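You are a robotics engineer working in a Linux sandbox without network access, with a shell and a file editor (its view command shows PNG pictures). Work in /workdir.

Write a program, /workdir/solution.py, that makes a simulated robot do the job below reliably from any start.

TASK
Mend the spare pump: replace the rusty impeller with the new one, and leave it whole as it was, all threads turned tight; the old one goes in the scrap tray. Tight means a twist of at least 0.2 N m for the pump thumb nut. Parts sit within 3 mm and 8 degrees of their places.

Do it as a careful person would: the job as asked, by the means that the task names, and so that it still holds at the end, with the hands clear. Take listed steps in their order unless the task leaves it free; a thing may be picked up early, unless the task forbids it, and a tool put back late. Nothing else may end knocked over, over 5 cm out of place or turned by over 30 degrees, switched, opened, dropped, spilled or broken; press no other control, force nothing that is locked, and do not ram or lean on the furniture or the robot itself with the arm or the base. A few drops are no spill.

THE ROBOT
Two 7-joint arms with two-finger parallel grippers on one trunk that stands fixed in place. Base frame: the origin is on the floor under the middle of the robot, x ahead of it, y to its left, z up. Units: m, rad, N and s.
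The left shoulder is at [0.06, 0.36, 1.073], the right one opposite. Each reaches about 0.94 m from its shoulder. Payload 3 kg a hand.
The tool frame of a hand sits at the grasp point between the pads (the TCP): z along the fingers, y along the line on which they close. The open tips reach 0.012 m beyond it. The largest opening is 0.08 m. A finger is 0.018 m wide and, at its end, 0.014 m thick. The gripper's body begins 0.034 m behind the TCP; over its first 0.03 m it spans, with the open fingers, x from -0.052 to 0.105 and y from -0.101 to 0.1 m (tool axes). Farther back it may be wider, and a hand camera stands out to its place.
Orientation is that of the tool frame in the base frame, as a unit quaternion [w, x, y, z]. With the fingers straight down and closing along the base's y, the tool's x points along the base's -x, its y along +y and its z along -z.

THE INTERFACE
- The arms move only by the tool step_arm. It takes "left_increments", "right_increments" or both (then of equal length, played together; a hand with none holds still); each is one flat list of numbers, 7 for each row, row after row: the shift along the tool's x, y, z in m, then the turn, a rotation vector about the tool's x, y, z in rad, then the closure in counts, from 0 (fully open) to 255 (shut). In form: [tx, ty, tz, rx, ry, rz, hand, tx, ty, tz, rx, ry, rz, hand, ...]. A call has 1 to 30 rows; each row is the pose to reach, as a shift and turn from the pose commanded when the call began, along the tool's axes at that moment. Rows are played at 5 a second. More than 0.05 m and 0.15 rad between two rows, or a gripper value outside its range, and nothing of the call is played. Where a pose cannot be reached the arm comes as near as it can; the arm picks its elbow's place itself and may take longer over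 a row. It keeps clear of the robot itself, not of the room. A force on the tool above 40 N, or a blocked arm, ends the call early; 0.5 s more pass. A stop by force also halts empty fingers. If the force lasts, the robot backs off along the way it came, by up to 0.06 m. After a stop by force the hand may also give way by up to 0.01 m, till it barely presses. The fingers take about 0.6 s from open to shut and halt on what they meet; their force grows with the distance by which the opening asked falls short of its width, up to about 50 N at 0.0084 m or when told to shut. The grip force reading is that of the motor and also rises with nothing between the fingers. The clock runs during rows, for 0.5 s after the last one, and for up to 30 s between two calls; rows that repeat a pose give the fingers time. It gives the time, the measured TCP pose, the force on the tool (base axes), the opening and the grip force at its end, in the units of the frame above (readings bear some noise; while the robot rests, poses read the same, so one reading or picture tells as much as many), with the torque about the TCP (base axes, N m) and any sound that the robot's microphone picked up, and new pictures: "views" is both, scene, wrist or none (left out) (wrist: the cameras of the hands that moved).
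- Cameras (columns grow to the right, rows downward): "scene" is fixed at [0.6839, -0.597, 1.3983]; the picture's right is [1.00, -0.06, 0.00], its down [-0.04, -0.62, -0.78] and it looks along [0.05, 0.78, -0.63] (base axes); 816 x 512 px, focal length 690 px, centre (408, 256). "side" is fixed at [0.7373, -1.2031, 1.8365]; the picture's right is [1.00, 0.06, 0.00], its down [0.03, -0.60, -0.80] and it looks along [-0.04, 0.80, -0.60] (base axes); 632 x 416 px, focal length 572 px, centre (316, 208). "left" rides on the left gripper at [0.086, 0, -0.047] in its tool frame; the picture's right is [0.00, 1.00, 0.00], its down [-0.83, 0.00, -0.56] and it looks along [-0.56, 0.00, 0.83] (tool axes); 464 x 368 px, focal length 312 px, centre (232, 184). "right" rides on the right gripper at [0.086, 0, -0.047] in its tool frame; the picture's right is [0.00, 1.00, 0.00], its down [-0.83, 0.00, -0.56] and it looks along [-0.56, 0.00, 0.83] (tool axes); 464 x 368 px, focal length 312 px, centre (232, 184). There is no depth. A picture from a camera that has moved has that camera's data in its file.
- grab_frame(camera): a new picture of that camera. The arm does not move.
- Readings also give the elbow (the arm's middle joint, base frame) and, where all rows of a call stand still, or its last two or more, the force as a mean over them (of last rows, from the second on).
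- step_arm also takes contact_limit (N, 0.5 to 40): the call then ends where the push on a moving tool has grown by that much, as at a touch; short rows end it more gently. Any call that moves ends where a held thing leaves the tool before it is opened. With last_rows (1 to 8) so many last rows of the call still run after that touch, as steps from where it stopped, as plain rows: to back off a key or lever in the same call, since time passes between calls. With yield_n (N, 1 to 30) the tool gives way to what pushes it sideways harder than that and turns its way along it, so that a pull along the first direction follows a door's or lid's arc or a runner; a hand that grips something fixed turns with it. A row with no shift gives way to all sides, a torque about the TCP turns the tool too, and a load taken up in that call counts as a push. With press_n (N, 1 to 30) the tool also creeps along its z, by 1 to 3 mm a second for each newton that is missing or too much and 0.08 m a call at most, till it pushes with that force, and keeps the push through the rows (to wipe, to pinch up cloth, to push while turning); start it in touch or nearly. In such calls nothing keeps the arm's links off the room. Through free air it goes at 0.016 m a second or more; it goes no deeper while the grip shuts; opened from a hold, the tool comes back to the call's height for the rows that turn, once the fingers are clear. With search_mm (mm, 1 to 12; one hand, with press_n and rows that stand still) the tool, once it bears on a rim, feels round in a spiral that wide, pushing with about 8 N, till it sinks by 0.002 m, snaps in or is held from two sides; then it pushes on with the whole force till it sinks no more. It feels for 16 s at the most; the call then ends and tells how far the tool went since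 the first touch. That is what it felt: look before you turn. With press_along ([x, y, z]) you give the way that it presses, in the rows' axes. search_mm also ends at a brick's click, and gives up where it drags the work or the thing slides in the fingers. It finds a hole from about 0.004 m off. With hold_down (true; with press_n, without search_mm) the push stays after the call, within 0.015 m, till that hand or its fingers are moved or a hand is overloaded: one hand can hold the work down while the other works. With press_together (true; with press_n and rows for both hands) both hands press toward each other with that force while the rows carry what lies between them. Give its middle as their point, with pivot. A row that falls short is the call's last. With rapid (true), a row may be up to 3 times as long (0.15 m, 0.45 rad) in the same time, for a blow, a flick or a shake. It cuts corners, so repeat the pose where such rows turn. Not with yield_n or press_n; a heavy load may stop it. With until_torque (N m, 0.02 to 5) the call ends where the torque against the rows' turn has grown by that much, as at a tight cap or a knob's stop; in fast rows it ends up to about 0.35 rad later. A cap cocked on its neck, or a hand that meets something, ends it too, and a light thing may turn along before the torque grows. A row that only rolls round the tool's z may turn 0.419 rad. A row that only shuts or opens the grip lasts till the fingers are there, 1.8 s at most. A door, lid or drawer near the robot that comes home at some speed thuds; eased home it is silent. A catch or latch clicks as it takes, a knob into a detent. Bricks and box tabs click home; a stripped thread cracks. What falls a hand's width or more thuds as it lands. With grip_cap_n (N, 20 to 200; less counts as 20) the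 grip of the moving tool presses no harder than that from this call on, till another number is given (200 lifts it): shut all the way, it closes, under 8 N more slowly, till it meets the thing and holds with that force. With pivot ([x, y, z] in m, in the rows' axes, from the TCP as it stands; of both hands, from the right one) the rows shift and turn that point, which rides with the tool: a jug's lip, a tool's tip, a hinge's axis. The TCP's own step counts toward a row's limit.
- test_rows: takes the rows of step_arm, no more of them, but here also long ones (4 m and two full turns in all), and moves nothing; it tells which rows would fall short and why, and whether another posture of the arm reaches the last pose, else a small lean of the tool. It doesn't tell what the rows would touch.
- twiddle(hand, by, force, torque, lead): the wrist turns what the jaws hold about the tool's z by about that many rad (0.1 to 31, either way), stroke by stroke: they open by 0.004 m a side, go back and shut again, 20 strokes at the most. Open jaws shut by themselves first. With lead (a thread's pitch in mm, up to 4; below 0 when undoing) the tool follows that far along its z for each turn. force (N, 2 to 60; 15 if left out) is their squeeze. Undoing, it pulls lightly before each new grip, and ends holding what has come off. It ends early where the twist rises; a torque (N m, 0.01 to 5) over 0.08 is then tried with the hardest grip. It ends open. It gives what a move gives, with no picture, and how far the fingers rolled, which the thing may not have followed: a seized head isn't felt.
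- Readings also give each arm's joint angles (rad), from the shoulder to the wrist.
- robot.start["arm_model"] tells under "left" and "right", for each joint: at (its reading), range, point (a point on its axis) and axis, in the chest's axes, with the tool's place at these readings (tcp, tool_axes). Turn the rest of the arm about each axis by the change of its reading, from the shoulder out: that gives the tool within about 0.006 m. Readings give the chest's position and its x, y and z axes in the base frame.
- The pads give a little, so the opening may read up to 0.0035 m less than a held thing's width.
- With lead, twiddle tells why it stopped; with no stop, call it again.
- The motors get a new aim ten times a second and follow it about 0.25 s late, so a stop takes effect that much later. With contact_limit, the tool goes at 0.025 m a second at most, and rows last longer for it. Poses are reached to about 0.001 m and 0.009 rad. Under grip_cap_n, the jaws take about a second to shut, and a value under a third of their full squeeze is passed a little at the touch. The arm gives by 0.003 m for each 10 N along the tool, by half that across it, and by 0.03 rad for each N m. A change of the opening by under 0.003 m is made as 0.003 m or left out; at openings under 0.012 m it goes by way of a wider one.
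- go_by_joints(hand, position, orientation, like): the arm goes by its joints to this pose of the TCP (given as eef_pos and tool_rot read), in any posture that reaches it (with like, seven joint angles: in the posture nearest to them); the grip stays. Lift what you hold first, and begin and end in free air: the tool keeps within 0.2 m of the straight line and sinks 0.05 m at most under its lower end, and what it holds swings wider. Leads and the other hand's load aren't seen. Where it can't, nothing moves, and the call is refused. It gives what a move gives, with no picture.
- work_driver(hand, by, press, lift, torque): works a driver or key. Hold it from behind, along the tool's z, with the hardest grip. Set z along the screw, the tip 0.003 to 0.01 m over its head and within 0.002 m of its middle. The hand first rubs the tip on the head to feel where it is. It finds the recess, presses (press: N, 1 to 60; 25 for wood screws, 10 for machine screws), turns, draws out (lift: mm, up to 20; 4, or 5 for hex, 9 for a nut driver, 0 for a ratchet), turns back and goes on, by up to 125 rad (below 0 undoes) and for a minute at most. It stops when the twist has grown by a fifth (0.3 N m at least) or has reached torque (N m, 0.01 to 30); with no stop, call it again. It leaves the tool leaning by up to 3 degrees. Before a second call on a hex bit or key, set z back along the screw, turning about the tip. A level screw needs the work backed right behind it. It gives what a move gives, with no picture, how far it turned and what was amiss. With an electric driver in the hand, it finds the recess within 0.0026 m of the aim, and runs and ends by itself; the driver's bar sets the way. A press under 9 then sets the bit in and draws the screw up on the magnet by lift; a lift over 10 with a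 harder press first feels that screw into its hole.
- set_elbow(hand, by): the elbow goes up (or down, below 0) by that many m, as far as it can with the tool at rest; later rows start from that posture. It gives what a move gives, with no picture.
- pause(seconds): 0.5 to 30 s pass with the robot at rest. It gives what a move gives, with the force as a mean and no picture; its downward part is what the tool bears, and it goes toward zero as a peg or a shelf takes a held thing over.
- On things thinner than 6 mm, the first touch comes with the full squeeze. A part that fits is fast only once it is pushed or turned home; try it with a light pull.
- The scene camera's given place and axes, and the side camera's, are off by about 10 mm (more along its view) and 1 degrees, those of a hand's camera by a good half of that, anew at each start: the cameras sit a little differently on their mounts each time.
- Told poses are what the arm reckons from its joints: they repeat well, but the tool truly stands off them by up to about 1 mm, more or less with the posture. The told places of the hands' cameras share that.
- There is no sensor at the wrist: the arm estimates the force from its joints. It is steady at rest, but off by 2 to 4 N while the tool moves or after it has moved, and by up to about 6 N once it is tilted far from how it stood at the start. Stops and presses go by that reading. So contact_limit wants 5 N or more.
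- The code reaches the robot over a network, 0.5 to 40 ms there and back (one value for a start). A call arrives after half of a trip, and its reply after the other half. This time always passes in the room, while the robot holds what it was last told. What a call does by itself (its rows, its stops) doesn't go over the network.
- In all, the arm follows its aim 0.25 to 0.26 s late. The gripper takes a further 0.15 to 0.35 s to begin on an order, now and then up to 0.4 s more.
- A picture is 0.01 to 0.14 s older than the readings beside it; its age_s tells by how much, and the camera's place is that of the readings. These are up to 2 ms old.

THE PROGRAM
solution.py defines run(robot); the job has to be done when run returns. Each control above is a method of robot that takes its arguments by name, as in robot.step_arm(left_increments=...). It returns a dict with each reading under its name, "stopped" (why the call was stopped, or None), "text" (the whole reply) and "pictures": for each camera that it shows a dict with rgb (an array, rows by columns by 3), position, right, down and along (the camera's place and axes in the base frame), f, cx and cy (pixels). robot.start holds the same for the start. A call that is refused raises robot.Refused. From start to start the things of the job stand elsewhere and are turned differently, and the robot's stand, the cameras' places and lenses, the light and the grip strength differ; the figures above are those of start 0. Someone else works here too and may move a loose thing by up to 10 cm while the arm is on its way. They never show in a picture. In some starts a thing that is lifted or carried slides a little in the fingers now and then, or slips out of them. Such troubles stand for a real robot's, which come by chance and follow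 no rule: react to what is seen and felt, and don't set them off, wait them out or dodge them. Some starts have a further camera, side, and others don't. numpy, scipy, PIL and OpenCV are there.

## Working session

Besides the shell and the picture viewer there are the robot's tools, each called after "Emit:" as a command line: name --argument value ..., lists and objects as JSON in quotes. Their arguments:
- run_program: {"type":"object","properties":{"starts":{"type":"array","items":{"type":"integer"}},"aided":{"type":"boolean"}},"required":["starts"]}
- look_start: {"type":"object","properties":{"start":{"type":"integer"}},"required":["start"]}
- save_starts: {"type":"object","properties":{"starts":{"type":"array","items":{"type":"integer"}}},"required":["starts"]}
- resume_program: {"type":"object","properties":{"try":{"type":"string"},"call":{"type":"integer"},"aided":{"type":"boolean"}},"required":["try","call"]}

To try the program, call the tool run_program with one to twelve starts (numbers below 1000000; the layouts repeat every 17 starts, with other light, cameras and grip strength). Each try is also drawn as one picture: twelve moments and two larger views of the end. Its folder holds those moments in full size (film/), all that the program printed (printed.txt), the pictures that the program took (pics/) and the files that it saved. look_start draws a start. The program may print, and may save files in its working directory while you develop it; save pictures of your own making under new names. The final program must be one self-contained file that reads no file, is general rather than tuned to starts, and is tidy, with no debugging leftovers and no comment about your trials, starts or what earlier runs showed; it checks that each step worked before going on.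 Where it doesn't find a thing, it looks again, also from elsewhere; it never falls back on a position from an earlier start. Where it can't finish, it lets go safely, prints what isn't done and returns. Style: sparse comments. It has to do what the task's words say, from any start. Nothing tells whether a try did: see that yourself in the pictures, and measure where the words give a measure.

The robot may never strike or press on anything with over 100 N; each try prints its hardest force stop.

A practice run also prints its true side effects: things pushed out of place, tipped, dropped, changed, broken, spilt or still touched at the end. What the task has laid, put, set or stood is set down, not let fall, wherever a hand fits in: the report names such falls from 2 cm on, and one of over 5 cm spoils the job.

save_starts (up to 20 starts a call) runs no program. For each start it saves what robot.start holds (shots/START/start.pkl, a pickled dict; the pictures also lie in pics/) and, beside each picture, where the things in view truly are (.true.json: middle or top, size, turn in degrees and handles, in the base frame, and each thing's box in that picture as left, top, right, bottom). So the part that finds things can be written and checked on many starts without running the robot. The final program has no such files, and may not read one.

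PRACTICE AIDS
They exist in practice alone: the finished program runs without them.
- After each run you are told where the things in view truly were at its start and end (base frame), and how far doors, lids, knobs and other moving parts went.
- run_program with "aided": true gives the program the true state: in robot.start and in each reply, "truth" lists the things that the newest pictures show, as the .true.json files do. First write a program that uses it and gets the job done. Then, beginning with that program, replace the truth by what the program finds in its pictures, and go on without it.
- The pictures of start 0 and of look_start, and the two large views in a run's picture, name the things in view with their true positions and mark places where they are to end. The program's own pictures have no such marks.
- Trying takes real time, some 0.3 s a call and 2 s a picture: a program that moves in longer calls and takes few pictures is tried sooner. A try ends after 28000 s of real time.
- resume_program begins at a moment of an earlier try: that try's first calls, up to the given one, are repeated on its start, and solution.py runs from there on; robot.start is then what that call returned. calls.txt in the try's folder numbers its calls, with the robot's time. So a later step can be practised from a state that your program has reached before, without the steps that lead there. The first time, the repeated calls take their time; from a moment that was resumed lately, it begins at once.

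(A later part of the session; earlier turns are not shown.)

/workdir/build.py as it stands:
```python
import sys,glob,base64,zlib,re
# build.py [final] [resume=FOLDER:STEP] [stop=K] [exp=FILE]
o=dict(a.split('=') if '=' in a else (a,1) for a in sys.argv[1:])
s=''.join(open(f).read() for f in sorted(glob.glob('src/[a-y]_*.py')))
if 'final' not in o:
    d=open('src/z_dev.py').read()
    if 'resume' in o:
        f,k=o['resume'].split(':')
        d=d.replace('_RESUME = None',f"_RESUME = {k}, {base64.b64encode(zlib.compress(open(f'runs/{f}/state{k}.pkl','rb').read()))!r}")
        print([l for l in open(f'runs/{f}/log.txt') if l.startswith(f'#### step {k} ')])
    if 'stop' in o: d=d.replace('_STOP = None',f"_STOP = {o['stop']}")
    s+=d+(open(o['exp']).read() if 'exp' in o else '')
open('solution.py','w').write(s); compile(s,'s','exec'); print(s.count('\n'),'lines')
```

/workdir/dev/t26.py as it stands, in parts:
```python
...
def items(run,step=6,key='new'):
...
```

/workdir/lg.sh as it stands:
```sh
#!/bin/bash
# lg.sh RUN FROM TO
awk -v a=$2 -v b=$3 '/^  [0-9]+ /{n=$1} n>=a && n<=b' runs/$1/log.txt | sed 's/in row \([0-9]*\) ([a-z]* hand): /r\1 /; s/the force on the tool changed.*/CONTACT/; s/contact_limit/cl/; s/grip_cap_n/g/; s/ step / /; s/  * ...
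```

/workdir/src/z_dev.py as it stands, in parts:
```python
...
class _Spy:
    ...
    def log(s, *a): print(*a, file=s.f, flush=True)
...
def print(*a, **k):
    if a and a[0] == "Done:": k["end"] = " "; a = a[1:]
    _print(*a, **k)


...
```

```bash
cd /workdir; python3 - <<'E'
import glob,re,numpy as np
for f in sorted(glob.glob('runs/043*/log.txt')):
    seg=[];out=[]
    for l in open(f):
        if l.startswith('> tighten'): seg=[]; out.append(seg)
        m=re.search(r'n1 \[.*M \[.*?, .*?, (.*?)\] G ([\d.-]+) w ([\d.]+).*?(?:y(-?[\d.]+) t\d+)?\s*$',l)
        if m: 
            shut=float(m.group(3))<0.03
            if not seg or seg[-1][0]!=shut: seg.append([shut,[],[],0])
            seg[-1][1].append(float(m.group(1))); seg[-1][2].append(m.group(4)); seg[-1][3]=m.group(2)
    for seg in out: print(f[9:16],' '.join((f"[G{g} {np.mean(v):.2f} max {max(v):.2f} {a[0]}>{a[-1]}]" if s else f"idle {np.mean(v):.2f}±{np.std(v):.2f}") for s,v,a,g in seg))
E
./lg.sh 043_start56 333 346 170
```

```text
start40 idle 0.17±0.08 [G39.5 0.38 max 0.66 -14.0>-16.0]
start40 idle 0.19±0.08 [G38.4 0.32 max 0.60 82.0>81.0] idle 0.16±0.08 [G38.6 0.33 max 0.48 81.0>79.0] idle 0.17±0.10 [G39.6 0.37 max 0.65 79.0>78.0]
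start40 idle 0.16±0.08 [G39.1 0.46 max 0.71 98.0>96.0]
start56 idle 0.05±0.07 [G42.0 0.28 max 0.50 -48.0>-50.0]
start62 idle -0.02±0.08 [G36.4 0.28 max 0.58 48.0>46.0]
start62 idle -0.00±0.07 [G36.0 0.31 max 0.44 110.0>109.0]
start62 idle -0.02±0.10 [G36.0 0.27 max 0.50 103.0>101.0]
start90 idle 0.19±0.08 [G35.5 0.33 max 0.60 -22.0>-24.0] idle 0.15±0.08 [G34.5 0.35 max 0.58 -24.0>-25.0]
start90 idle 0.17±0.07 [G35.1 0.41 max 0.70 55.0>53.0]
start90 idle 0.18±0.10 [G34.8 0.40 max 0.67 58.0>56.0] idle 0.26±0.11 [G35.2 0.48 max 0.69 56.0>54.0]
start95 idle -0.08±0.05 [G38.8 0.16 max 0.49 -17.0>-19.0]
start95 idle -0.04±0.03 [G38.8 0.20 max 0.49 110.0>108.0]
start95 idle 0.00±0.06 [G38.9 0.24 max 0.48 94.0>92.0]
start96 idle -0.08±0.05 [G38.0 0.25 max 0.49 -17.0>-19.0]
start96 idle -0.06±0.04 [G38.0 0.23 max 0.42 104.0>103.0]
start96 idle -0.05±0.03 [G37.9 0.23 max 0.38 95.0>94.0]
 333 pic right
= is_seated True [(0.82, [-0.5, 0.4, 0.8])]
 334 t599.0 r paus n1 seconds=0.5 [0.7037 -0.0888 0.8574] e [0.6 0.8 -0.3] y-45 l-0.02 F [0.7, 0.4, -0.5] w 0.0381 
#### 9 tighten the second thumb nut call 334
> pick_up second thumb nut
 335 t603.2 r n11 [0.5052 0.0415 0.8056] e [0.6 1.6 -0.] y30 l0.00 F [0.1, 0.0, -0.7] w 0.0381 cpu1.5 
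 336 pic right
= see second thumb nut True [0.5048 0.04 0.7404] y-180.0 t0 T[0.2 0. 0.1] y86.0 t0 [(0.88, [0.7, 1.7, 0.3])]
 337 t604.3 r n2 [0.5051 0.0401 0.7914] e [0.3 0.1 0.5] y30 l0.00 F [0.3, 0.0, -0.3] w 0.0381 
 338 t607.2 r n12 cl=6 [0.5046 0.0396 0.756] e [-0.2 -0.4 0.1] y30 l0.00 F [0.0, 0.4, -0.8] w 0.0381 
 339 pic right
= is_there True [(0.78, [-0.6, 0.0, 0.3])]
 340 t608.4 r n1 g=200 [0.5045 0.0395 0.756] e [-0.3 -0.5 0.1] y30 l0.00 F [-0.2, 0.2, -0.9] M [-0.08, -0.14, 0.09] G 41.6 w 0.026 
= grip True [(0.78, [-0.6, 0.0, 0.3])]
 341 t609.7 r n4 [0.5049 0.0392 0.7709] e [0.1 -0.8 0.] y30 l0.00 F [-0.4, 0.2, -1.3] w 0.026 T[0.1 -0.2 -16.4] y86.0 t0 
> screw_on second thumb nut
 342 pic right
= hold [-0.5 0. 15.6] lean0.001 [(0.8, [-1.1, -0.5, 0.6]), (0.78, [-4.5, -2.5, 0.6]), (0.8, [2.2, 1.4, 0.7]), (0.12, [0.0, 0.0, -0.3]), (0.22, [1.0, 0.6, 1.0])] 
> insert second thumb nut
 343 t612.2 r n14 [0.5798 -0.0148 0.8395] e [-35.8 25.1 -7.2] y30 l0.00 F [-1.1, 1.2, -1.3] w 0.0 T[-52.8 7.8 -93.] y-10.0 t91 r9 the held thing left the tool
 344 t613.7 r n5 [0.5798 -0.0149 0.8392] e [0. -0.1 -0.3] y30 l0.00 F [-1.1, 1.1, -1.2] w 0.0 T[123.2 -75.1 -37.7] y-50.0 t0 {'heard': 'thud'} 
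 345 t614.9 r n1 [0.5799 -0.0149 0.8393] e [0.1 -0.1 -0.2] y30 l0.00 F [-1.1, 1.1, -1.2] w 0.0381 
! insert Lost('the second thumb nut slipped from the fingers')
> find second thumb nut
 346 t617.0 r n8 [0.5565 0.0107 0.8677] e [0.3 -0.2 0.1] y-47 l0.00 F [-0.5, -0.6, -1.3] w 0.0801 
```

```bash
cd /workdir && rm -rf src_v6 && cp -r src src_v6 && python3 build.py final && awk 'length>120' solution.py; md5sum solution.py; sed -n '/def screw_on/,$p' solution.py
```

```text
1612 lines
99f173464791e9b097d9c6e6633a0685  solution.py
    def screw_on(self):
        nut, arm = self.held, self.arm
        self.check_hold()
        effort, low, high = self.stroke_room(arm, nut, self.level_lean())
        if not np.isfinite(effort):
            raise Misfit(f"this hand cannot turn the {nut.name}")
        seat = self.bench.spot(nut.home)
        self.insert(seat + THREAD * UP, min(max(arm.pose.yaw, low + 0.7), high), STUD_TOP - NUT.seat - THREAD)
        lean = self.level_lean()
        self.held, nut.fitted = None, True
        nut.place, nut.axes = seat, np.eye(3)
        grip = NUT.grip + 0.006 * abs(lean)
        turned = (arm.pose.yaw - low) / (2 * PI)
        arm.move(raised(arm.pose, -0.0007 - turned * PITCH)._replace(yaw=low), turn=0.3, rapid=True)
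        arm.fingers(NUT.width + 0.012)
        arm.trim()
        turns = THREAD / PITCH
        while turned < turns:
            sweep = min(high - low, 2 * PI * (turns + 0.05 - turned))
            self.regrip(Pose(seat + (grip + THREAD - turned * PITCH) * UP, low + sweep, lean), grip_cap_n=40)
            turned += sweep / (2 * PI)
            end = Pose(seat + (grip + THREAD - turned * PITCH) * UP, low, lean)
            arm.move(end, turn=0.41 if turned < turns - 0.2 else 0.2, rapid=True)
        self.tighten(nut, Pose(seat + grip * UP, low, lean), min(high - low, 1.2))
        arm.fingers(NUT.width + 0.012)
        self.rise(0.04, 0.015)
        if not self.is_seated(nut):
            raise Trouble(f"the {nut.name} is tight but not down on the cover")

    def tighten(self, nut, end, sweep):
        """Turn on till the twist is enough over that of the open hand; the capped grip slides before it can harm."""
        arm = self.arm
        stroke = [end._replace(yaw=end.yaw + turn) for turn in np.linspace(sweep, 0, 17)]
        for _ in range(12):
            arm.fingers(NUT.width + 0.012)
            idle = arm.twist_along(stroke[-2::-1])
            self.regrip(stroke[0], grip_cap_n=40)
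            twist = arm.twist_along(stroke[1:]) - idle
            if twist > 1.1 * TIGHT:
                print(f"The {nut.name} bears a twist of {twist:.2f} N m")
                return
        raise Trouble(f"the {nut.name} does not get tight")

    # The whole job

    def refit(self, part):
        self.deliver(part, self.screw_on if part.shape is NUT else self.seat, partial(self.seat_effort, part))

    def steps(self):
        return [("look the bench over", self.survey),
                *((f"take off the {part.name}", partial(self.deliver, part)) for part in [*self.nuts, self.cover]),
                ("scrap the rusty impeller", self.scrap_rusty),
                *((f"fit the {part.name}", partial(self.refit, part)) for part in [self.new, self.cover]),
                *((f"tighten the {nut.name}", partial(self.refit, nut)) for nut in self.nuts[::-1])]

    def let_go(self):
        arm = self.arm
        if self.held:
            with suppress(Trouble):
                self.put_aside()
        if self.held:
            arm.lower(arm.pose._replace(place=at(arm.pose.place, self.bench.top + 0.014)), 0)
        if arm.opening == 0:
            arm.fingers(arm.width + 0.012)
        self.withdraw(arm)


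def run(robot):
    job = Job(robot)
    steps = job.steps()
    try:
        while steps:
            steps[0][1]()
            print("Done:", steps.pop(0)[0])
    except Exception as why:
        print(f"Stopped: {why}. Not done:", "; ".join(name for name, _ in steps))
    with suppress(robot.Refused):
        job.let_go()
```

Emit:
run_program --starts '[97,98,99,100,101,102,103,104,105,106,107,108]'

```text
start 97: the program ran to its end; ended at 709 s after 388 calls; force stops 0; side effects: none; picture: runs/044_start97/film.png
truly, at the start (base frame, m): new impeller middle [0.635, -0.277, 0.758], turned -123.0 degrees; clear pump cover middle [0.669, -0.095, 0.812], turned -45.0 degrees; pump thumb nut middle [0.702, -0.062, 0.809], turned -45.0 degrees; pump thumb nut middle [0.605, -0.088, 0.809], turned -45.0 degrees; pump thumb nut middle [0.676, -0.159, 0.809], turned -45.0 degrees; rusty impeller middle [0.661, -0.103, 0.791], turned -45.0 degrees; scrap top [0.495, 0.099, 0.744], turned -45.0 degrees; scrap tray middle [0.495, 0.099, 0.755], turned -45.0 degrees; leaflet middle [0.847, 0.045, 0.873], turned -40.0 degrees
truly, at the end (base frame, m): new impeller middle [0.662, -0.103, 0.791], turned -105.0 degrees; clear pump cover middle [0.669, -0.096, 0.812], turned -45.0 degrees; pump thumb nut middle [0.702, -0.062, 0.809], turned 59.0 degrees; pump thumb nut middle [0.605, -0.088, 0.809], turned 109.0 degrees; pump thumb nut middle [0.676, -0.159, 0.809], turned 92.0 degrees; rusty impeller middle [0.492, 0.095, 0.762], turned -66.0 degrees; scrap top [0.495, 0.099, 0.744], turned -45.0 degrees
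Done: look the bench over
Done: take off the first thumb nut
Done: take off the second thumb nut
Done: take off the third thumb nut
Done: take off the cover
Done: scrap the rusty impeller
Done: fit the new impeller
Done: fit the cover
The third thumb nut bears a twist of 0.38 N m
Done: tighten the third thumb nut
The second thumb nut bears a twist of 0.39 N m
Done: tighten the second thumb nut
The first thumb nut bears a twist of 0.39 N m
Done: tighten the first thumb nut

start 98: the program ran to its end; ended at 725 s after 387 calls; force stops 0; side effects: none; picture: runs/044_start98/film.png
truly, at the start (base frame, m): new impeller middle [0.809, -0.192, 0.758], turned -71.0 degrees; clear pump cover middle [0.669, -0.024, 0.812], turned -45.0 degrees; pump thumb nut middle [0.702, 0.009, 0.809], turned -45.0 degrees; pump thumb nut middle [0.605, -0.017, 0.809], turned -45.0 degrees; pump thumb nut middle [0.676, -0.088, 0.809], turned -45.0 degrees; rusty impeller middle [0.661, -0.032, 0.791], turned -45.0 degrees; scrap top [0.495, 0.17, 0.744], turned -45.0 degrees; leaflet middle [0.729, 0.217, 0.873], turned -45.0 degrees; scrap tray middle [0.495, 0.17, 0.755], turned -45.0 degrees
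truly, at the end (base frame, m): new impeller middle [0.661, -0.031, 0.791], turned -45.0 degrees; clear pump cover middle [0.669, -0.025, 0.812], turned -45.0 degrees; pump thumb nut middle [0.702, 0.009, 0.809], turned 95.0 degrees; pump thumb nut middle [0.605, -0.017, 0.809], turned 114.0 degrees; pump thumb nut middle [0.676, -0.088, 0.809], turned 3.0 degrees; rusty impeller middle [0.493, 0.166, 0.762], turned -68.0 degrees; scrap top [0.495, 0.17, 0.744], turned -45.0 degrees
Done: look the bench over
Done: take off the first thumb nut
Done: take off the second thumb nut
Done: take off the third thumb nut
Done: take off the cover
Done: scrap the rusty impeller
Done: fit the new impeller
Done: fit the cover
The third thumb nut bears a twist of 0.31 N m
Done: tighten the third thumb nut
The second thumb nut bears a twist of 0.23 N m
Done: tighten the second thumb nut
The first thumb nut bears a twist of 0.30 N m
Done: tighten the first thumb nut

start 99: the program ran to its end; ended at 795 s after 454 calls; force stops 0; side effects: none; picture: runs/044_start99/film.png
truly, at the start (base frame, m): new impeller middle [0.732, -0.228, 0.758], turned 7.0 degrees; clear pump cover middle [0.775, -0.06, 0.812], turned -45.0 degrees; pump thumb nut middle [0.808, -0.026, 0.809], turned -45.0 degrees; pump thumb nut middle [0.711, -0.052, 0.809], turned -45.0 degrees; pump thumb nut middle [0.782, -0.123, 0.809], turned -45.0 degrees; rusty impeller middle [0.767, -0.067, 0.791], turned -45.0 degrees; scrap top [0.601, 0.134, 0.744], turned -45.0 degrees; leaflet middle [0.83, 0.154, 0.873], turned -43.0 degrees; scrap tray middle [0.601, 0.134, 0.755], turned -45.0 degrees
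truly, at the end (base frame, m): new impeller middle [0.767, -0.068, 0.791], turned 15.0 degrees; clear pump cover middle [0.775, -0.06, 0.812], turned -45.0 degrees; pump thumb nut middle [0.808, -0.026, 0.809], turned -58.0 degrees; pump thumb nut middle [0.711, -0.052, 0.809], turned 110.0 degrees; pump thumb nut middle [0.782, -0.123, 0.809], turned 94.0 degrees; rusty impeller middle [0.599, 0.131, 0.762], turned -60.0 degrees; scrap top [0.602, 0.135, 0.744], turned -45.0 degrees
Done: look the bench over
Done: take off the first thumb nut
Done: take off the second thumb nut
Done: take off the third thumb nut
Done: take off the cover
Done: scrap the rusty impeller
Done: fit the new impeller
Done: fit the cover
The third thumb nut bears a twist of 0.36 N m
Done: tighten the third thumb nut
The second thumb nut bears a twist of 0.23 N m
Done: tighten the second thumb nut
The first thumb nut bears a twist of 0.31 N m
Done: tighten the first thumb nut

start 100: the program ran to its end; ended at 803 s after 462 calls; force stops 0; side effects: none; picture: runs/044_start100/film.png
truly, at the start (base frame, m): new impeller middle [0.763, -0.331, 0.758], turned 110.0 degrees; clear pump cover middle [0.704, -0.06, 0.812], turned -45.0 degrees; pump thumb nut middle [0.738, -0.026, 0.809], turned -45.0 degrees; pump thumb nut middle [0.64, -0.052, 0.809], turned -45.0 degrees; pump thumb nut middle [0.711, -0.123, 0.809], turned -45.0 degrees; rusty impeller middle [0.696, -0.067, 0.791], turned -45.0 degrees; scrap top [0.53, 0.134, 0.744], turned -45.0 degrees; scrap tray middle [0.53, 0.134, 0.755], turned -45.0 degrees; leaflet middle [0.92, -0.008, 0.873], turned -42.0 degrees
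truly, at the end (base frame, m): new impeller middle [0.697, -0.067, 0.791], turned 134.0 degrees; clear pump cover middle [0.704, -0.059, 0.812], turned -45.0 degrees; pump thumb nut middle [0.738, -0.026, 0.809], turned 121.0 degrees; pump thumb nut middle [0.64, -0.052, 0.809], turned 109.0 degrees; pump thumb nut middle [0.711, -0.123, 0.809], turned 10.0 degrees; rusty impeller middle [0.529, 0.131, 0.762], turned -67.0 degrees; scrap top [0.53, 0.134, 0.744], turned -45.0 degrees
Done: look the bench over
Done: take off the first thumb nut
Done: take off the second thumb nut
Done: take off the third thumb nut
Done: take off the cover
Done: scrap the rusty impeller
Done: fit the new impeller
Done: fit the cover
The third thumb nut bears a twist of 0.25 N m
Done: tighten the third thumb nut
The second thumb nut bears a twist of 0.27 N m
Done: tighten the second thumb nut
The first thumb nut bears a twist of 0.25 N m
Done: tighten the first thumb nut

start 101: the program ran to its end; ended at 719 s after 390 calls; force stops 0; side effects: none; picture: runs/044_start101/film.png
truly, at the start (base frame, m): new impeller middle [0.813, -0.293, 0.758], turned -20.0 degrees; clear pump cover middle [0.704, -0.059, 0.812], turned -45.0 degrees; pump thumb nut middle [0.738, -0.026, 0.809], turned -45.0 degrees; pump thumb nut middle [0.64, -0.052, 0.809], turned -45.0 degrees; pump thumb nut middle [0.712, -0.123, 0.809], turned -45.0 degrees; rusty impeller middle [0.697, -0.067, 0.791], turned -45.0 degrees; scrap top [0.53, 0.134, 0.744], turned -45.0 degrees; scrap tray middle [0.53, 0.134, 0.755], turned -45.0 degrees; leaflet middle [0.907, 0.071, 0.873], turned -48.0 degrees
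truly, at the end (base frame, m): new impeller middle [0.696, -0.067, 0.791], turned 14.0 degrees; clear pump cover middle [0.704, -0.06, 0.812], turned -45.0 degrees; pump thumb nut middle [0.738, -0.026, 0.809], turned 88.0 degrees; pump thumb nut middle [0.64, -0.052, 0.809], turned 110.0 degrees; pump thumb nut middle [0.712, -0.123, 0.809], turned 11.0 degrees; rusty impeller middle [0.528, 0.131, 0.762], turned -67.0 degrees; scrap top [0.53, 0.134, 0.744], turned -45.0 degrees
Done: look the bench over
Done: take off the first thumb nut
Done: take off the second thumb nut
Done: take off the third thumb nut
Done: take off the cover
Done: scrap the rusty impeller
Done: fit the new impeller
Done: fit the cover
The third thumb nut bears a twist of 0.39 N m
Done: tighten the third thumb nut
The second thumb nut bears a twist of 0.30 N m
Done: tighten the second thumb nut
The first thumb nut bears a twist of 0.27 N m
Done: tighten the first thumb nut

start 102: the program ran to its end; ended at 734 s after 410 calls; force stops 0; side effects: none; picture: runs/044_start102/film.png
truly, at the start (base frame, m): new impeller middle [0.777, -0.11, 0.758], turned -174.0 degrees; clear pump cover middle [0.74, 0.047, 0.812], turned -45.0 degrees; pump thumb nut middle [0.773, 0.08, 0.809], turned -45.0 degrees; pump thumb nut middle [0.676, 0.054, 0.809], turned -45.0 degrees; pump thumb nut middle [0.747, -0.017, 0.809], turned -45.0 degrees; rusty impeller middle [0.732, 0.039, 0.791], turned -45.0 degrees; scrap top [0.566, 0.24, 0.744], turned -45.0 degrees; scrap tray middle [0.566, 0.24, 0.755], turned -45.0 degrees
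truly, at the end (base frame, m): new impeller middle [0.732, 0.039, 0.791], turned -165.0 degrees; clear pump cover middle [0.74, 0.046, 0.812], turned -45.0 degrees; pump thumb nut middle [0.773, 0.08, 0.809], turned 78.0 degrees; pump thumb nut middle [0.676, 0.054, 0.809], turned 107.0 degrees; pump thumb nut middle [0.747, -0.017, 0.809], turned 106.0 degrees; rusty impeller middle [0.567, 0.243, 0.762], turned -45.0 degrees; scrap top [0.566, 0.24, 0.744], turned -45.0 degrees
Done: look the bench over
Done: take off the first thumb nut
Done: take off the second thumb nut
Done: take off the third thumb nut
Done: take off the cover
Done: scrap the rusty impeller
Done: fit the new impeller
Done: fit the cover
The third thumb nut bears a twist of 0.36 N m
Done: tighten the third thumb nut
The second thumb nut bears a twist of 0.25 N m
Done: tighten the second thumb nut
The first thumb nut bears a twist of 0.34 N m
Done: tighten the first thumb nut

start 103: the program ran to its end; ended at 770 s after 443 calls; force stops 0; side effects: none; picture: runs/044_start103/film.png
truly, at the start (base frame, m): new impeller middle [0.56, -0.119, 0.758], turned -129.0 degrees; clear pump cover middle [0.74, -0.095, 0.812], turned -45.0 degrees; pump thumb nut middle [0.773, -0.062, 0.809], turned -45.0 degrees; pump thumb nut middle [0.676, -0.088, 0.809], turned -45.0 degrees; pump thumb nut middle [0.747, -0.159, 0.809], turned -45.0 degrees; rusty impeller middle [0.732, -0.103, 0.791], turned -45.0 degrees; scrap top [0.566, 0.099, 0.744], turned -45.0 degrees; scrap tray middle [0.566, 0.099, 0.755], turned -45.0 degrees; leaflet middle [0.855, 0.139, 0.873], turned -46.0 degrees
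truly, at the end (base frame, m): new impeller middle [0.732, -0.103, 0.791], turned -105.0 degrees; clear pump cover middle [0.739, -0.095, 0.812], turned -45.0 degrees; pump thumb nut middle [0.773, -0.062, 0.809], turned 107.0 degrees; pump thumb nut middle [0.676, -0.088, 0.809], turned 90.0 degrees; pump thumb nut middle [0.747, -0.159, 0.809], turned 107.0 degrees; rusty impeller middle [0.563, 0.095, 0.762], turned -57.0 degrees; scrap top [0.566, 0.099, 0.744], turned -45.0 degrees
Done: look the bench over
Done: take off the first thumb nut
Done: take off the second thumb nut
Done: take off the third thumb nut
Done: take off the cover
Done: scrap the rusty impeller
Done: fit the new impeller
Done: fit the cover
The third thumb nut bears a twist of 0.27 N m
Done: tighten the third thumb nut
The second thumb nut bears a twist of 0.24 N m
Done: tighten the second thumb nut
The first thumb nut bears a twist of 0.25 N m
Done: tighten the first thumb nut

start 104: the program ran to its end; ended at 729 s after 390 calls; force stops 0; side effects: none; picture: runs/044_start104/film.png
truly, at the start (base frame, m): new impeller middle [0.596, -0.216, 0.758], turned -163.0 degrees; clear pump cover middle [0.669, -0.095, 0.812], turned -45.0 degrees; pump thumb nut middle [0.702, -0.062, 0.809], turned -45.0 degrees; pump thumb nut middle [0.605, -0.088, 0.809], turned -45.0 degrees; pump thumb nut middle [0.676, -0.159, 0.809], turned -45.0 degrees; rusty impeller middle [0.661, -0.103, 0.791], turned -45.0 degrees; scrap top [0.495, 0.099, 0.744], turned -45.0 degrees; scrap tray middle [0.495, 0.099, 0.755], turned -45.0 degrees; leaflet middle [0.796, 0.118, 0.873], turned -44.0 degrees
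truly, at the end (base frame, m): new impeller middle [0.661, -0.102, 0.791], turned -165.0 degrees; clear pump cover middle [0.669, -0.095, 0.812], turned -45.0 degrees; pump thumb nut middle [0.702, -0.062, 0.809], turned 90.0 degrees; pump thumb nut middle [0.605, -0.088, 0.809], turned 114.0 degrees; pump thumb nut middle [0.676, -0.159, 0.809], turned 89.0 degrees; rusty impeller middle [0.492, 0.096, 0.762], turned -60.0 degrees; scrap top [0.495, 0.099, 0.744], turned -45.0 degrees
Done: look the bench over
Done: take off the first thumb nut
Done: take off the second thumb nut
Done: take off the third thumb nut
Done: take off the cover
Done: scrap the rusty impeller
Done: fit the new impeller
Done: fit the cover
The third thumb nut bears a twist of 0.27 N m
Done: tighten the third thumb nut
The second thumb nut bears a twist of 0.23 N m
Done: tighten the second thumb nut
The first thumb nut bears a twist of 0.26 N m
Done: tighten the first thumb nut

start 105: the program ran to its end; ended at 785 s after 448 calls; force stops 0; side effects: none; picture: runs/044_start105/film.png
truly, at the start (base frame, m): new impeller middle [0.726, -0.285, 0.758], turned 115.0 degrees; clear pump cover middle [0.704, -0.13, 0.812], turned -45.0 degrees; pump thumb nut middle [0.738, -0.097, 0.809], turned -45.0 degrees; pump thumb nut middle [0.64, -0.123, 0.809], turned -45.0 degrees; pump thumb nut middle [0.712, -0.194, 0.809], turned -45.0 degrees; rusty impeller middle [0.697, -0.138, 0.791], turned -45.0 degrees; scrap top [0.53, 0.064, 0.744], turned -45.0 degrees; scrap tray middle [0.53, 0.064, 0.755], turned -45.0 degrees; leaflet middle [0.881, -0.027, 0.873], turned -48.0 degrees
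truly, at the end (base frame, m): new impeller middle [0.697, -0.138, 0.791], turned 75.0 degrees; clear pump cover middle [0.705, -0.13, 0.812], turned -45.0 degrees; pump thumb nut middle [0.738, -0.097, 0.809], turned 99.0 degrees; pump thumb nut middle [0.64, -0.123, 0.809], turned 117.0 degrees; pump thumb nut middle [0.712, -0.194, 0.809], turned 69.0 degrees; rusty impeller middle [0.527, 0.06, 0.762], turned -52.0 degrees; scrap top [0.531, 0.064, 0.744], turned -45.0 degrees
Done: look the bench over
Done: take off the first thumb nut
Done: take off the second thumb nut
Done: take off the third thumb nut
Done: take off the cover
Done: scrap the rusty impeller
Done: fit the new impeller
Done: fit the cover
The third thumb nut bears a twist of 0.27 N m
Done: tighten the third thumb nut
The second thumb nut bears a twist of 0.39 N m
Done: tighten the second thumb nut
The first thumb nut bears a twist of 0.28 N m
Done: tighten the first thumb nut

start 106: the program ran to its end; ended at 711 s after 386 calls; force stops 0; side effects: none; picture: runs/044_start106/film.png
truly, at the start (base frame, m): new impeller middle [0.484, -0.047, 0.758], turned 18.0 degrees; clear pump cover middle [0.669, -0.024, 0.812], turned -45.0 degrees; pump thumb nut middle [0.702, 0.009, 0.809], turned -45.0 degrees; pump thumb nut middle [0.605, -0.017, 0.809], turned -45.0 degrees; pump thumb nut middle [0.676, -0.088, 0.809], turned -45.0 degrees; rusty impeller middle [0.661, -0.032, 0.791], turned -45.0 degrees; scrap top [0.495, 0.17, 0.744], turned -45.0 degrees; scrap tray middle [0.495, 0.17, 0.755], turned -45.0 degrees; leaflet middle [0.818, 0.146, 0.873], turned -51.0 degrees
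truly, at the end (base frame, m): new impeller middle [0.661, -0.032, 0.791], turned 16.0 degrees; clear pump cover middle [0.669, -0.024, 0.812], turned -45.0 degrees; pump thumb nut middle [0.702, 0.009, 0.809], turned 14.0 degrees; pump thumb nut middle [0.605, -0.017, 0.809], turned 72.0 degrees; pump thumb nut middle [0.676, -0.088, 0.809], turned 92.0 degrees; rusty impeller middle [0.493, 0.167, 0.762], turned -68.0 degrees; scrap top [0.495, 0.17, 0.744], turned -45.0 degrees
Done: look the bench over
Done: take off the first thumb nut
Done: take off the second thumb nut
Done: take off the third thumb nut
Done: take off the cover
Done: scrap the rusty impeller
Done: fit the new impeller
Done: fit the cover
The third thumb nut bears a twist of 0.32 N m
Done: tighten the third thumb nut
The second thumb nut bears a twist of 0.40 N m
Done: tighten the second thumb nut
The first thumb nut bears a twist of 0.31 N m
Done: tighten the first thumb nut

start 107: the program ran to its end; ended at 809 s after 455 calls; force stops 0; side effects: none; picture: runs/044_start107/film.png
truly, at the start (base frame, m): new impeller middle [0.674, -0.25, 0.758], turned 63.0 degrees; clear pump cover middle [0.656, -0.09, 0.812], turned -90.0 degrees; pump thumb nut middle [0.703, -0.09, 0.809], turned -90.0 degrees; pump thumb nut middle [0.616, -0.04, 0.809], turned -90.0 degrees; pump thumb nut middle [0.616, -0.14, 0.809], turned -90.0 degrees; rusty impeller middle [0.645, -0.09, 0.791], turned -90.0 degrees; scrap top [0.67, 0.17, 0.744], turned -90.0 degrees; scrap tray middle [0.67, 0.17, 0.755], turned -90.0 degrees; steel top platen middle [0.56, -0.56, 0.77], turned -90.0 degrees; leaflet middle [0.846, -0.018, 0.873], turned -88.0 degrees
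truly, at the end (base frame, m): new impeller middle [0.645, -0.09, 0.791], turned 30.0 degrees; clear pump cover middle [0.656, -0.09, 0.812], turned -90.0 degrees; pump thumb nut middle [0.703, -0.09, 0.809], turned -94.0 degrees; pump thumb nut middle [0.616, -0.04, 0.809], turned 58.0 degrees; pump thumb nut middle [0.616, -0.14, 0.809], turned 59.0 degrees; rusty impeller middle [0.665, 0.167, 0.762], turned -90.0 degrees; scrap top [0.67, 0.17, 0.744], turned -90.0 degrees; steel top platen middle [0.56, -0.56, 0.77], turned -90.0 degrees; orange core sleeve middle [0.55, -0.66, 0.792], turned -90.0 degrees
Done: look the bench over
Done: take off the first thumb nut
Done: take off the second thumb nut
Done: take off the third thumb nut
Done: take off the cover
Done: scrap the rusty impeller
Done: fit the new impeller
Done: fit the cover
The third thumb nut bears a twist of 0.35 N m
Done: tighten the third thumb nut
The second thumb nut bears a twist of 0.39 N m
Done: tighten the second thumb nut
The first thumb nut bears a twist of 0.36 N m
Done: tighten the first thumb nut

start 108: the program ran to its end; ended at 778 s after 438 calls; force stops 0; side effects: none; picture: runs/044_start108/film.png
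truly, at the start (base frame, m): new impeller middle [0.49, -0.065, 0.758], turned -80.0 degrees; clear pump cover middle [0.669, -0.024, 0.812], turned -45.0 degrees; pump thumb nut middle [0.702, 0.009, 0.809], turned -45.0 degrees; pump thumb nut middle [0.605, -0.017, 0.809], turned -45.0 degrees; pump thumb nut middle [0.676, -0.088, 0.809], turned -45.0 degrees; rusty impeller middle [0.661, -0.032, 0.791], turned -45.0 degrees; scrap top [0.495, 0.17, 0.744], turned -45.0 degrees; leaflet middle [0.802, 0.119, 0.873], turned -47.0 degrees; scrap tray middle [0.495, 0.17, 0.755], turned -45.0 degrees
truly, at the end (base frame, m): new impeller middle [0.661, -0.032, 0.791], turned -105.0 degrees; clear pump cover middle [0.669, -0.024, 0.812], turned -45.0 degrees; pump thumb nut middle [0.702, 0.009, 0.809], turned -20.0 degrees; pump thumb nut middle [0.605, -0.017, 0.809], turned 70.0 degrees; pump thumb nut middle [0.676, -0.088, 0.809], turned 93.0 degrees; rusty impeller middle [0.491, 0.166, 0.762], turned -68.0 degrees; scrap top [0.495, 0.17, 0.744], turned -45.0 degrees
Done: look the bench over
Done: take off the first thumb nut
Done: take off the second thumb nut
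Done: take off the third thumb nut
Done: take off the cover
Done: scrap the rusty impeller
Done: fit the new impeller
Done: fit the cover
The third thumb nut bears a twist of 0.42 N m
Done: tighten the third thumb nut
The second thumb nut bears a twist of 0.38 N m
Done: tighten the second thumb nut
The first thumb nut bears a twist of 0.36 N m
Done: tighten the first thumb nut
```

```bash
cd /workdir; md5sum solution.py runs/044_start108/solution.py; python3 - <<'E'
import glob,cv2,numpy as np,os
tiles=[]
for s in range(97,109):
    d=f'runs/044_start{s}'
    pics=sorted(p for p in glob.glob(d+'/pics/*.png') if p.endswith(('left.png','right.png')) and not os.path.basename(p).startswith('000'))
    n=[int(os.path.basename(p)[:3]) for p in pics]
    print(s,len(n),[k for k in n[15:]])
    im=cv2.resize(cv2.imread(pics[-1]),(348,276)); cv2.putText(im,str(s),(4,20),0,0.7,(0,255,255),2); tiles.append(im)
cv2.imwrite('tmp/ends044.png',np.vstack([np.hstack(tiles[i:i+4]) for i in (0,4,8)]))
E
```

```text
99f173464791e9b097d9c6e6633a0685  solution.py
99f173464791e9b097d9c6e6633a0685  runs/044_start108/solution.py
97 50 [86, 91, 121, 127, 156, 161, 168, 173, 180, 187, 189, 192, 195, 197, 203, 205, 208, 211, 213, 219, 221, 224, 227, 230, 290, 292, 295, 299, 301, 361, 363, 366, 369, 371, 431]
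98 50 [87, 92, 122, 128, 157, 162, 169, 174, 181, 188, 190, 193, 196, 199, 204, 206, 209, 212, 215, 220, 222, 225, 228, 231, 291, 294, 297, 300, 302, 362, 364, 367, 370, 373, 431]
99 50 [86, 92, 122, 128, 191, 197, 203, 209, 215, 222, 224, 227, 230, 233, 238, 240, 243, 246, 248, 254, 256, 259, 262, 264, 359, 361, 364, 367, 369, 431, 433, 436, 439, 441, 501]
100 50 [87, 94, 124, 130, 202, 207, 214, 219, 226, 232, 234, 237, 240, 243, 248, 250, 253, 256, 258, 264, 266, 269, 272, 274, 368, 370, 374, 377, 379, 439, 442, 445, 448, 450, 509]
101 52 [87, 92, 122, 128, 157, 162, 169, 175, 181, 188, 190, 193, 196, 199, 204, 206, 209, 212, 215, 220, 222, 224, 226, 229, 233, 235, 296, 298, 301, 304, 306, 366, 369, 372, 375, 377, 434]
102 58 [85, 90, 121, 127, 156, 161, 168, 173, 180, 182, 189, 194, 197, 200, 203, 208, 210, 213, 216, 219, 224, 229, 233, 236, 238, 296, 299, 302, 305, 307, 367, 369, 372, 375, 381, 383, 385, 387, 389, 392, 395, 397, 455]
103 58 [90, 92, 95, 97, 127, 133, 162, 167, 174, 180, 186, 194, 196, 199, 202, 205, 210, 212, 215, 218, 221, 226, 228, 231, 238, 240, 242, 244, 246, 249, 252, 255, 313, 315, 318, 321, 324, 419, 421, 425, 428, 430, 489]
104 51 [87, 92, 122, 128, 157, 163, 169, 175, 182, 188, 190, 192, 196, 199, 201, 206, 208, 212, 215, 217, 222, 224, 228, 231, 233, 294, 296, 299, 302, 304, 364, 367, 370, 373, 375, 434]
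105 50 [87, 92, 122, 128, 170, 175, 182, 187, 194, 201, 203, 206, 209, 211, 217, 219, 222, 225, 227, 233, 235, 238, 241, 243, 321, 323, 326, 329, 331, 391, 394, 397, 400, 402, 494]
106 50 [86, 91, 121, 127, 156, 161, 168, 174, 180, 187, 189, 192, 195, 197, 203, 205, 208, 211, 214, 219, 221, 224, 227, 230, 288, 291, 294, 297, 299, 359, 361, 364, 367, 369, 429]
107 54 [87, 92, 122, 128, 185, 191, 198, 203, 214, 220, 225, 229, 232, 234, 239, 241, 245, 248, 250, 255, 257, 260, 264, 266, 354, 356, 359, 362, 364, 424, 426, 428, 430, 432, 434, 437, 440, 442, 502]
108 50 [87, 92, 122, 128, 185, 190, 197, 202, 209, 216, 218, 221, 224, 226, 232, 234, 237, 240, 242, 248, 250, 253, 256, 258, 344, 346, 349, 352, 354, 414, 416, 420, 423, 425, 484]
```

View /workdir/tmp/ends044.png

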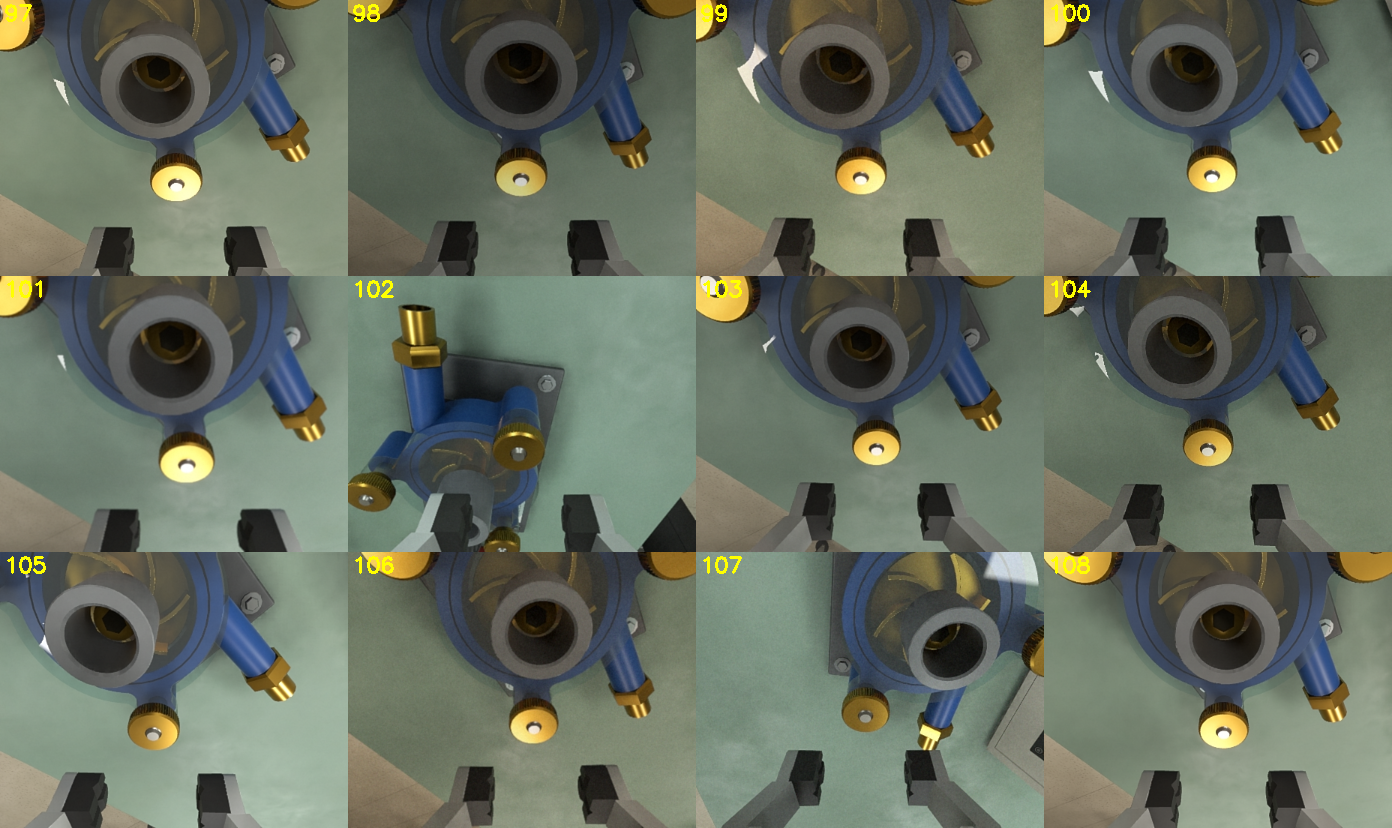

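View /workdir/runs/044_start108/film.png

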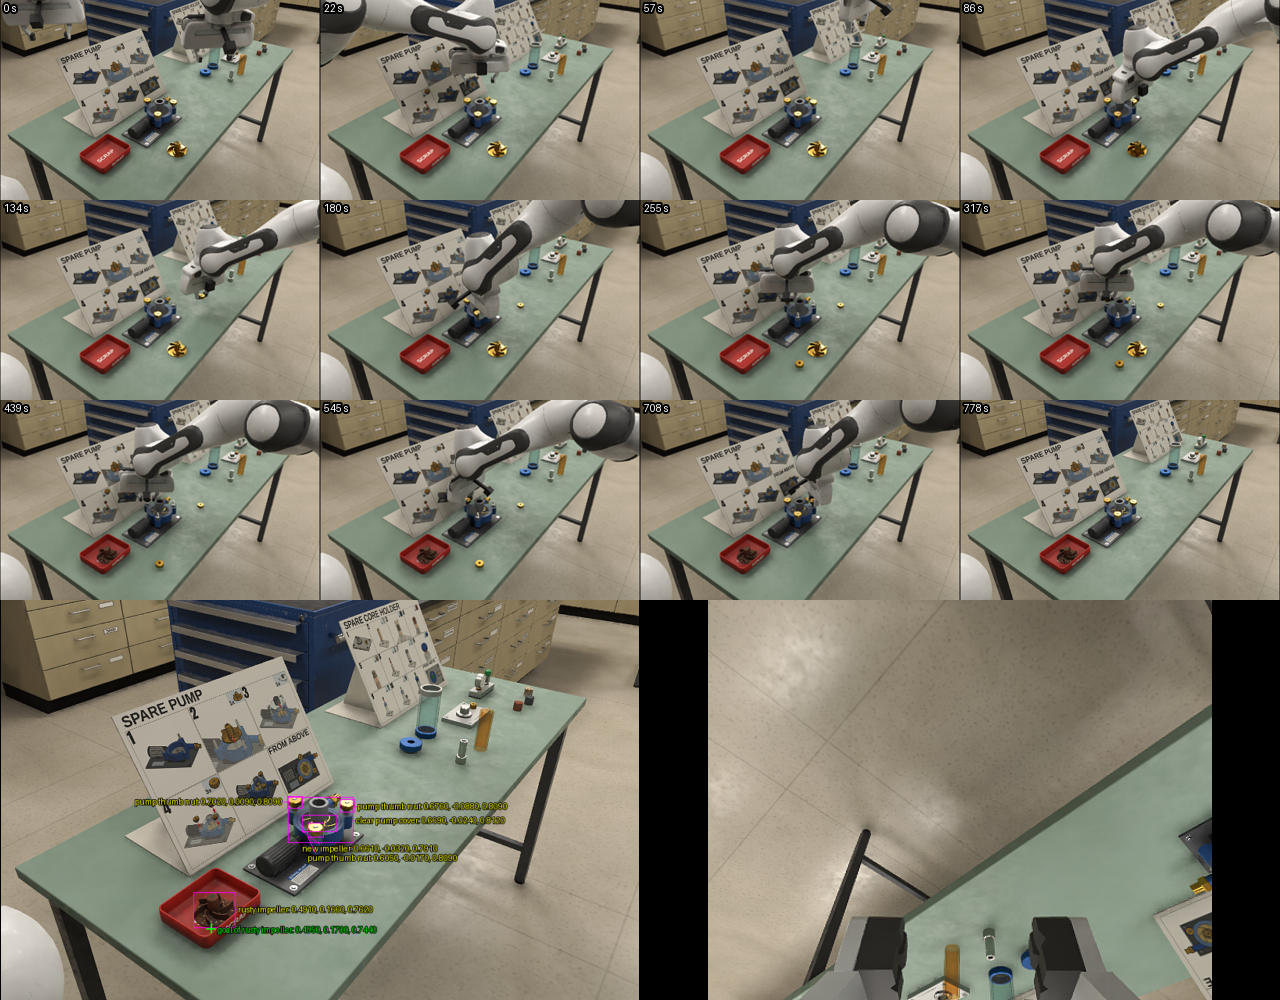

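```bash
cd /workdir && python3 - <<'E'
import glob,cv2,numpy as np
R={101:[220,222,224,226,229,233],102:[369,372,375,381,383,389],'103a':[90,92,95,97],103:[228,231,238,240,242,246],104:[182,188,190,192,196],107:[426,428,430,432,434,437]}
rows=[]
for s,ks in R.items():
    t=[]
    for k in ks:
        p=glob.glob(f'runs/044_start{str(s)[:3]}/pics/{k:03d}_*.png')[0]
        im=cv2.resize(cv2.imread(p),(250,198)); cv2.putText(im,f'{str(s)[:3]}:{k}',(4,18),0,0.6,(0,255,255),2); t.append(im)
    t+=[np.zeros((198,250,3),np.uint8)]*(6-len(t)); rows.append(np.hstack(t))
cv2.imwrite('tmp/extra044.png',np.vstack(rows))
E
awk '$1>=372 && $1<=382 {printf "%s:%s:%s ",$1,$2,substr($4,1,4)}' runs/044_start102/calls.txt; echo; awk '$1>=228 && $1<=239 {printf "%s:%s:%s ",$1,$2,substr($4,1,4)}' runs/044_start103/calls.txt
```

```text
372:702.3:step 373:703.0:step 374:703.7:step 375:704.4:step 376:705.2:step 377:705.9:step 378:706.6:step 379:707.3:step 380:708.0:step 381:708.7:step 382:709.5:step 
228:462.4:step 229:467.0:step 230:470.1:step 231:474.7:step 232:477.9:step 233:482.2:step 234:488.2:step 235:489.1:step 236:489.9:step 237:490.6:step 238:491.4:step 239:492.1:step 
```

View /workdir/tmp/extra044.png

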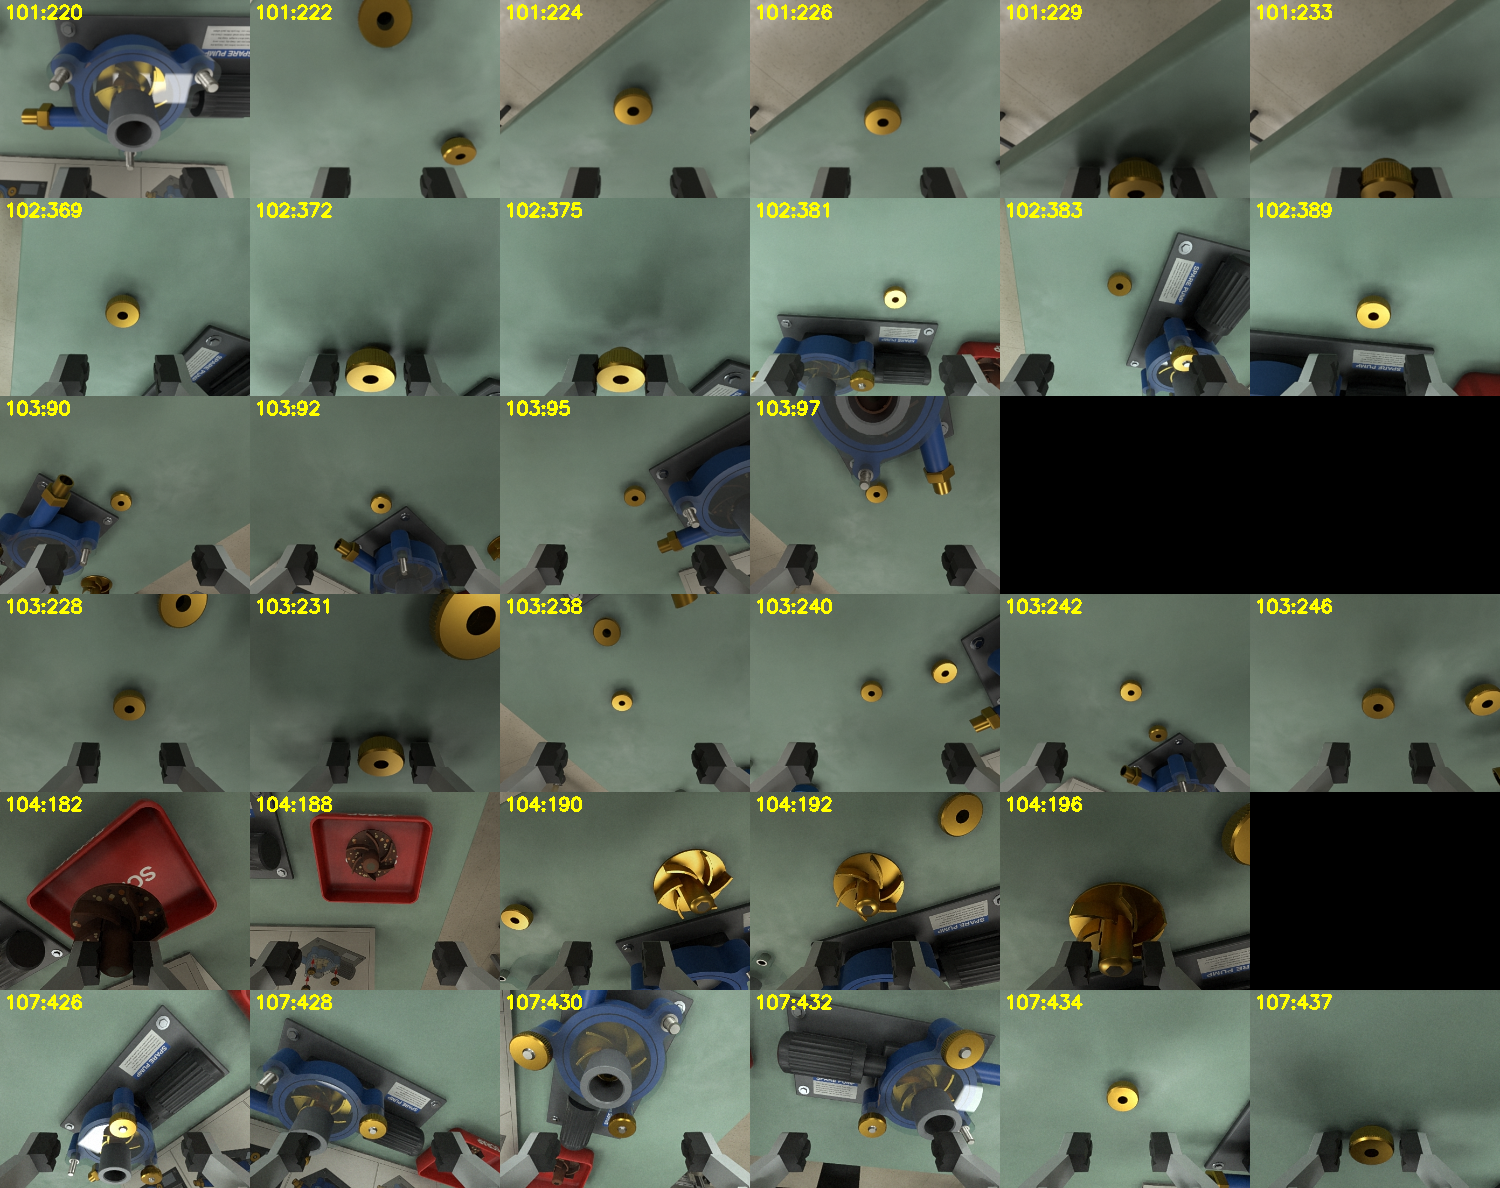

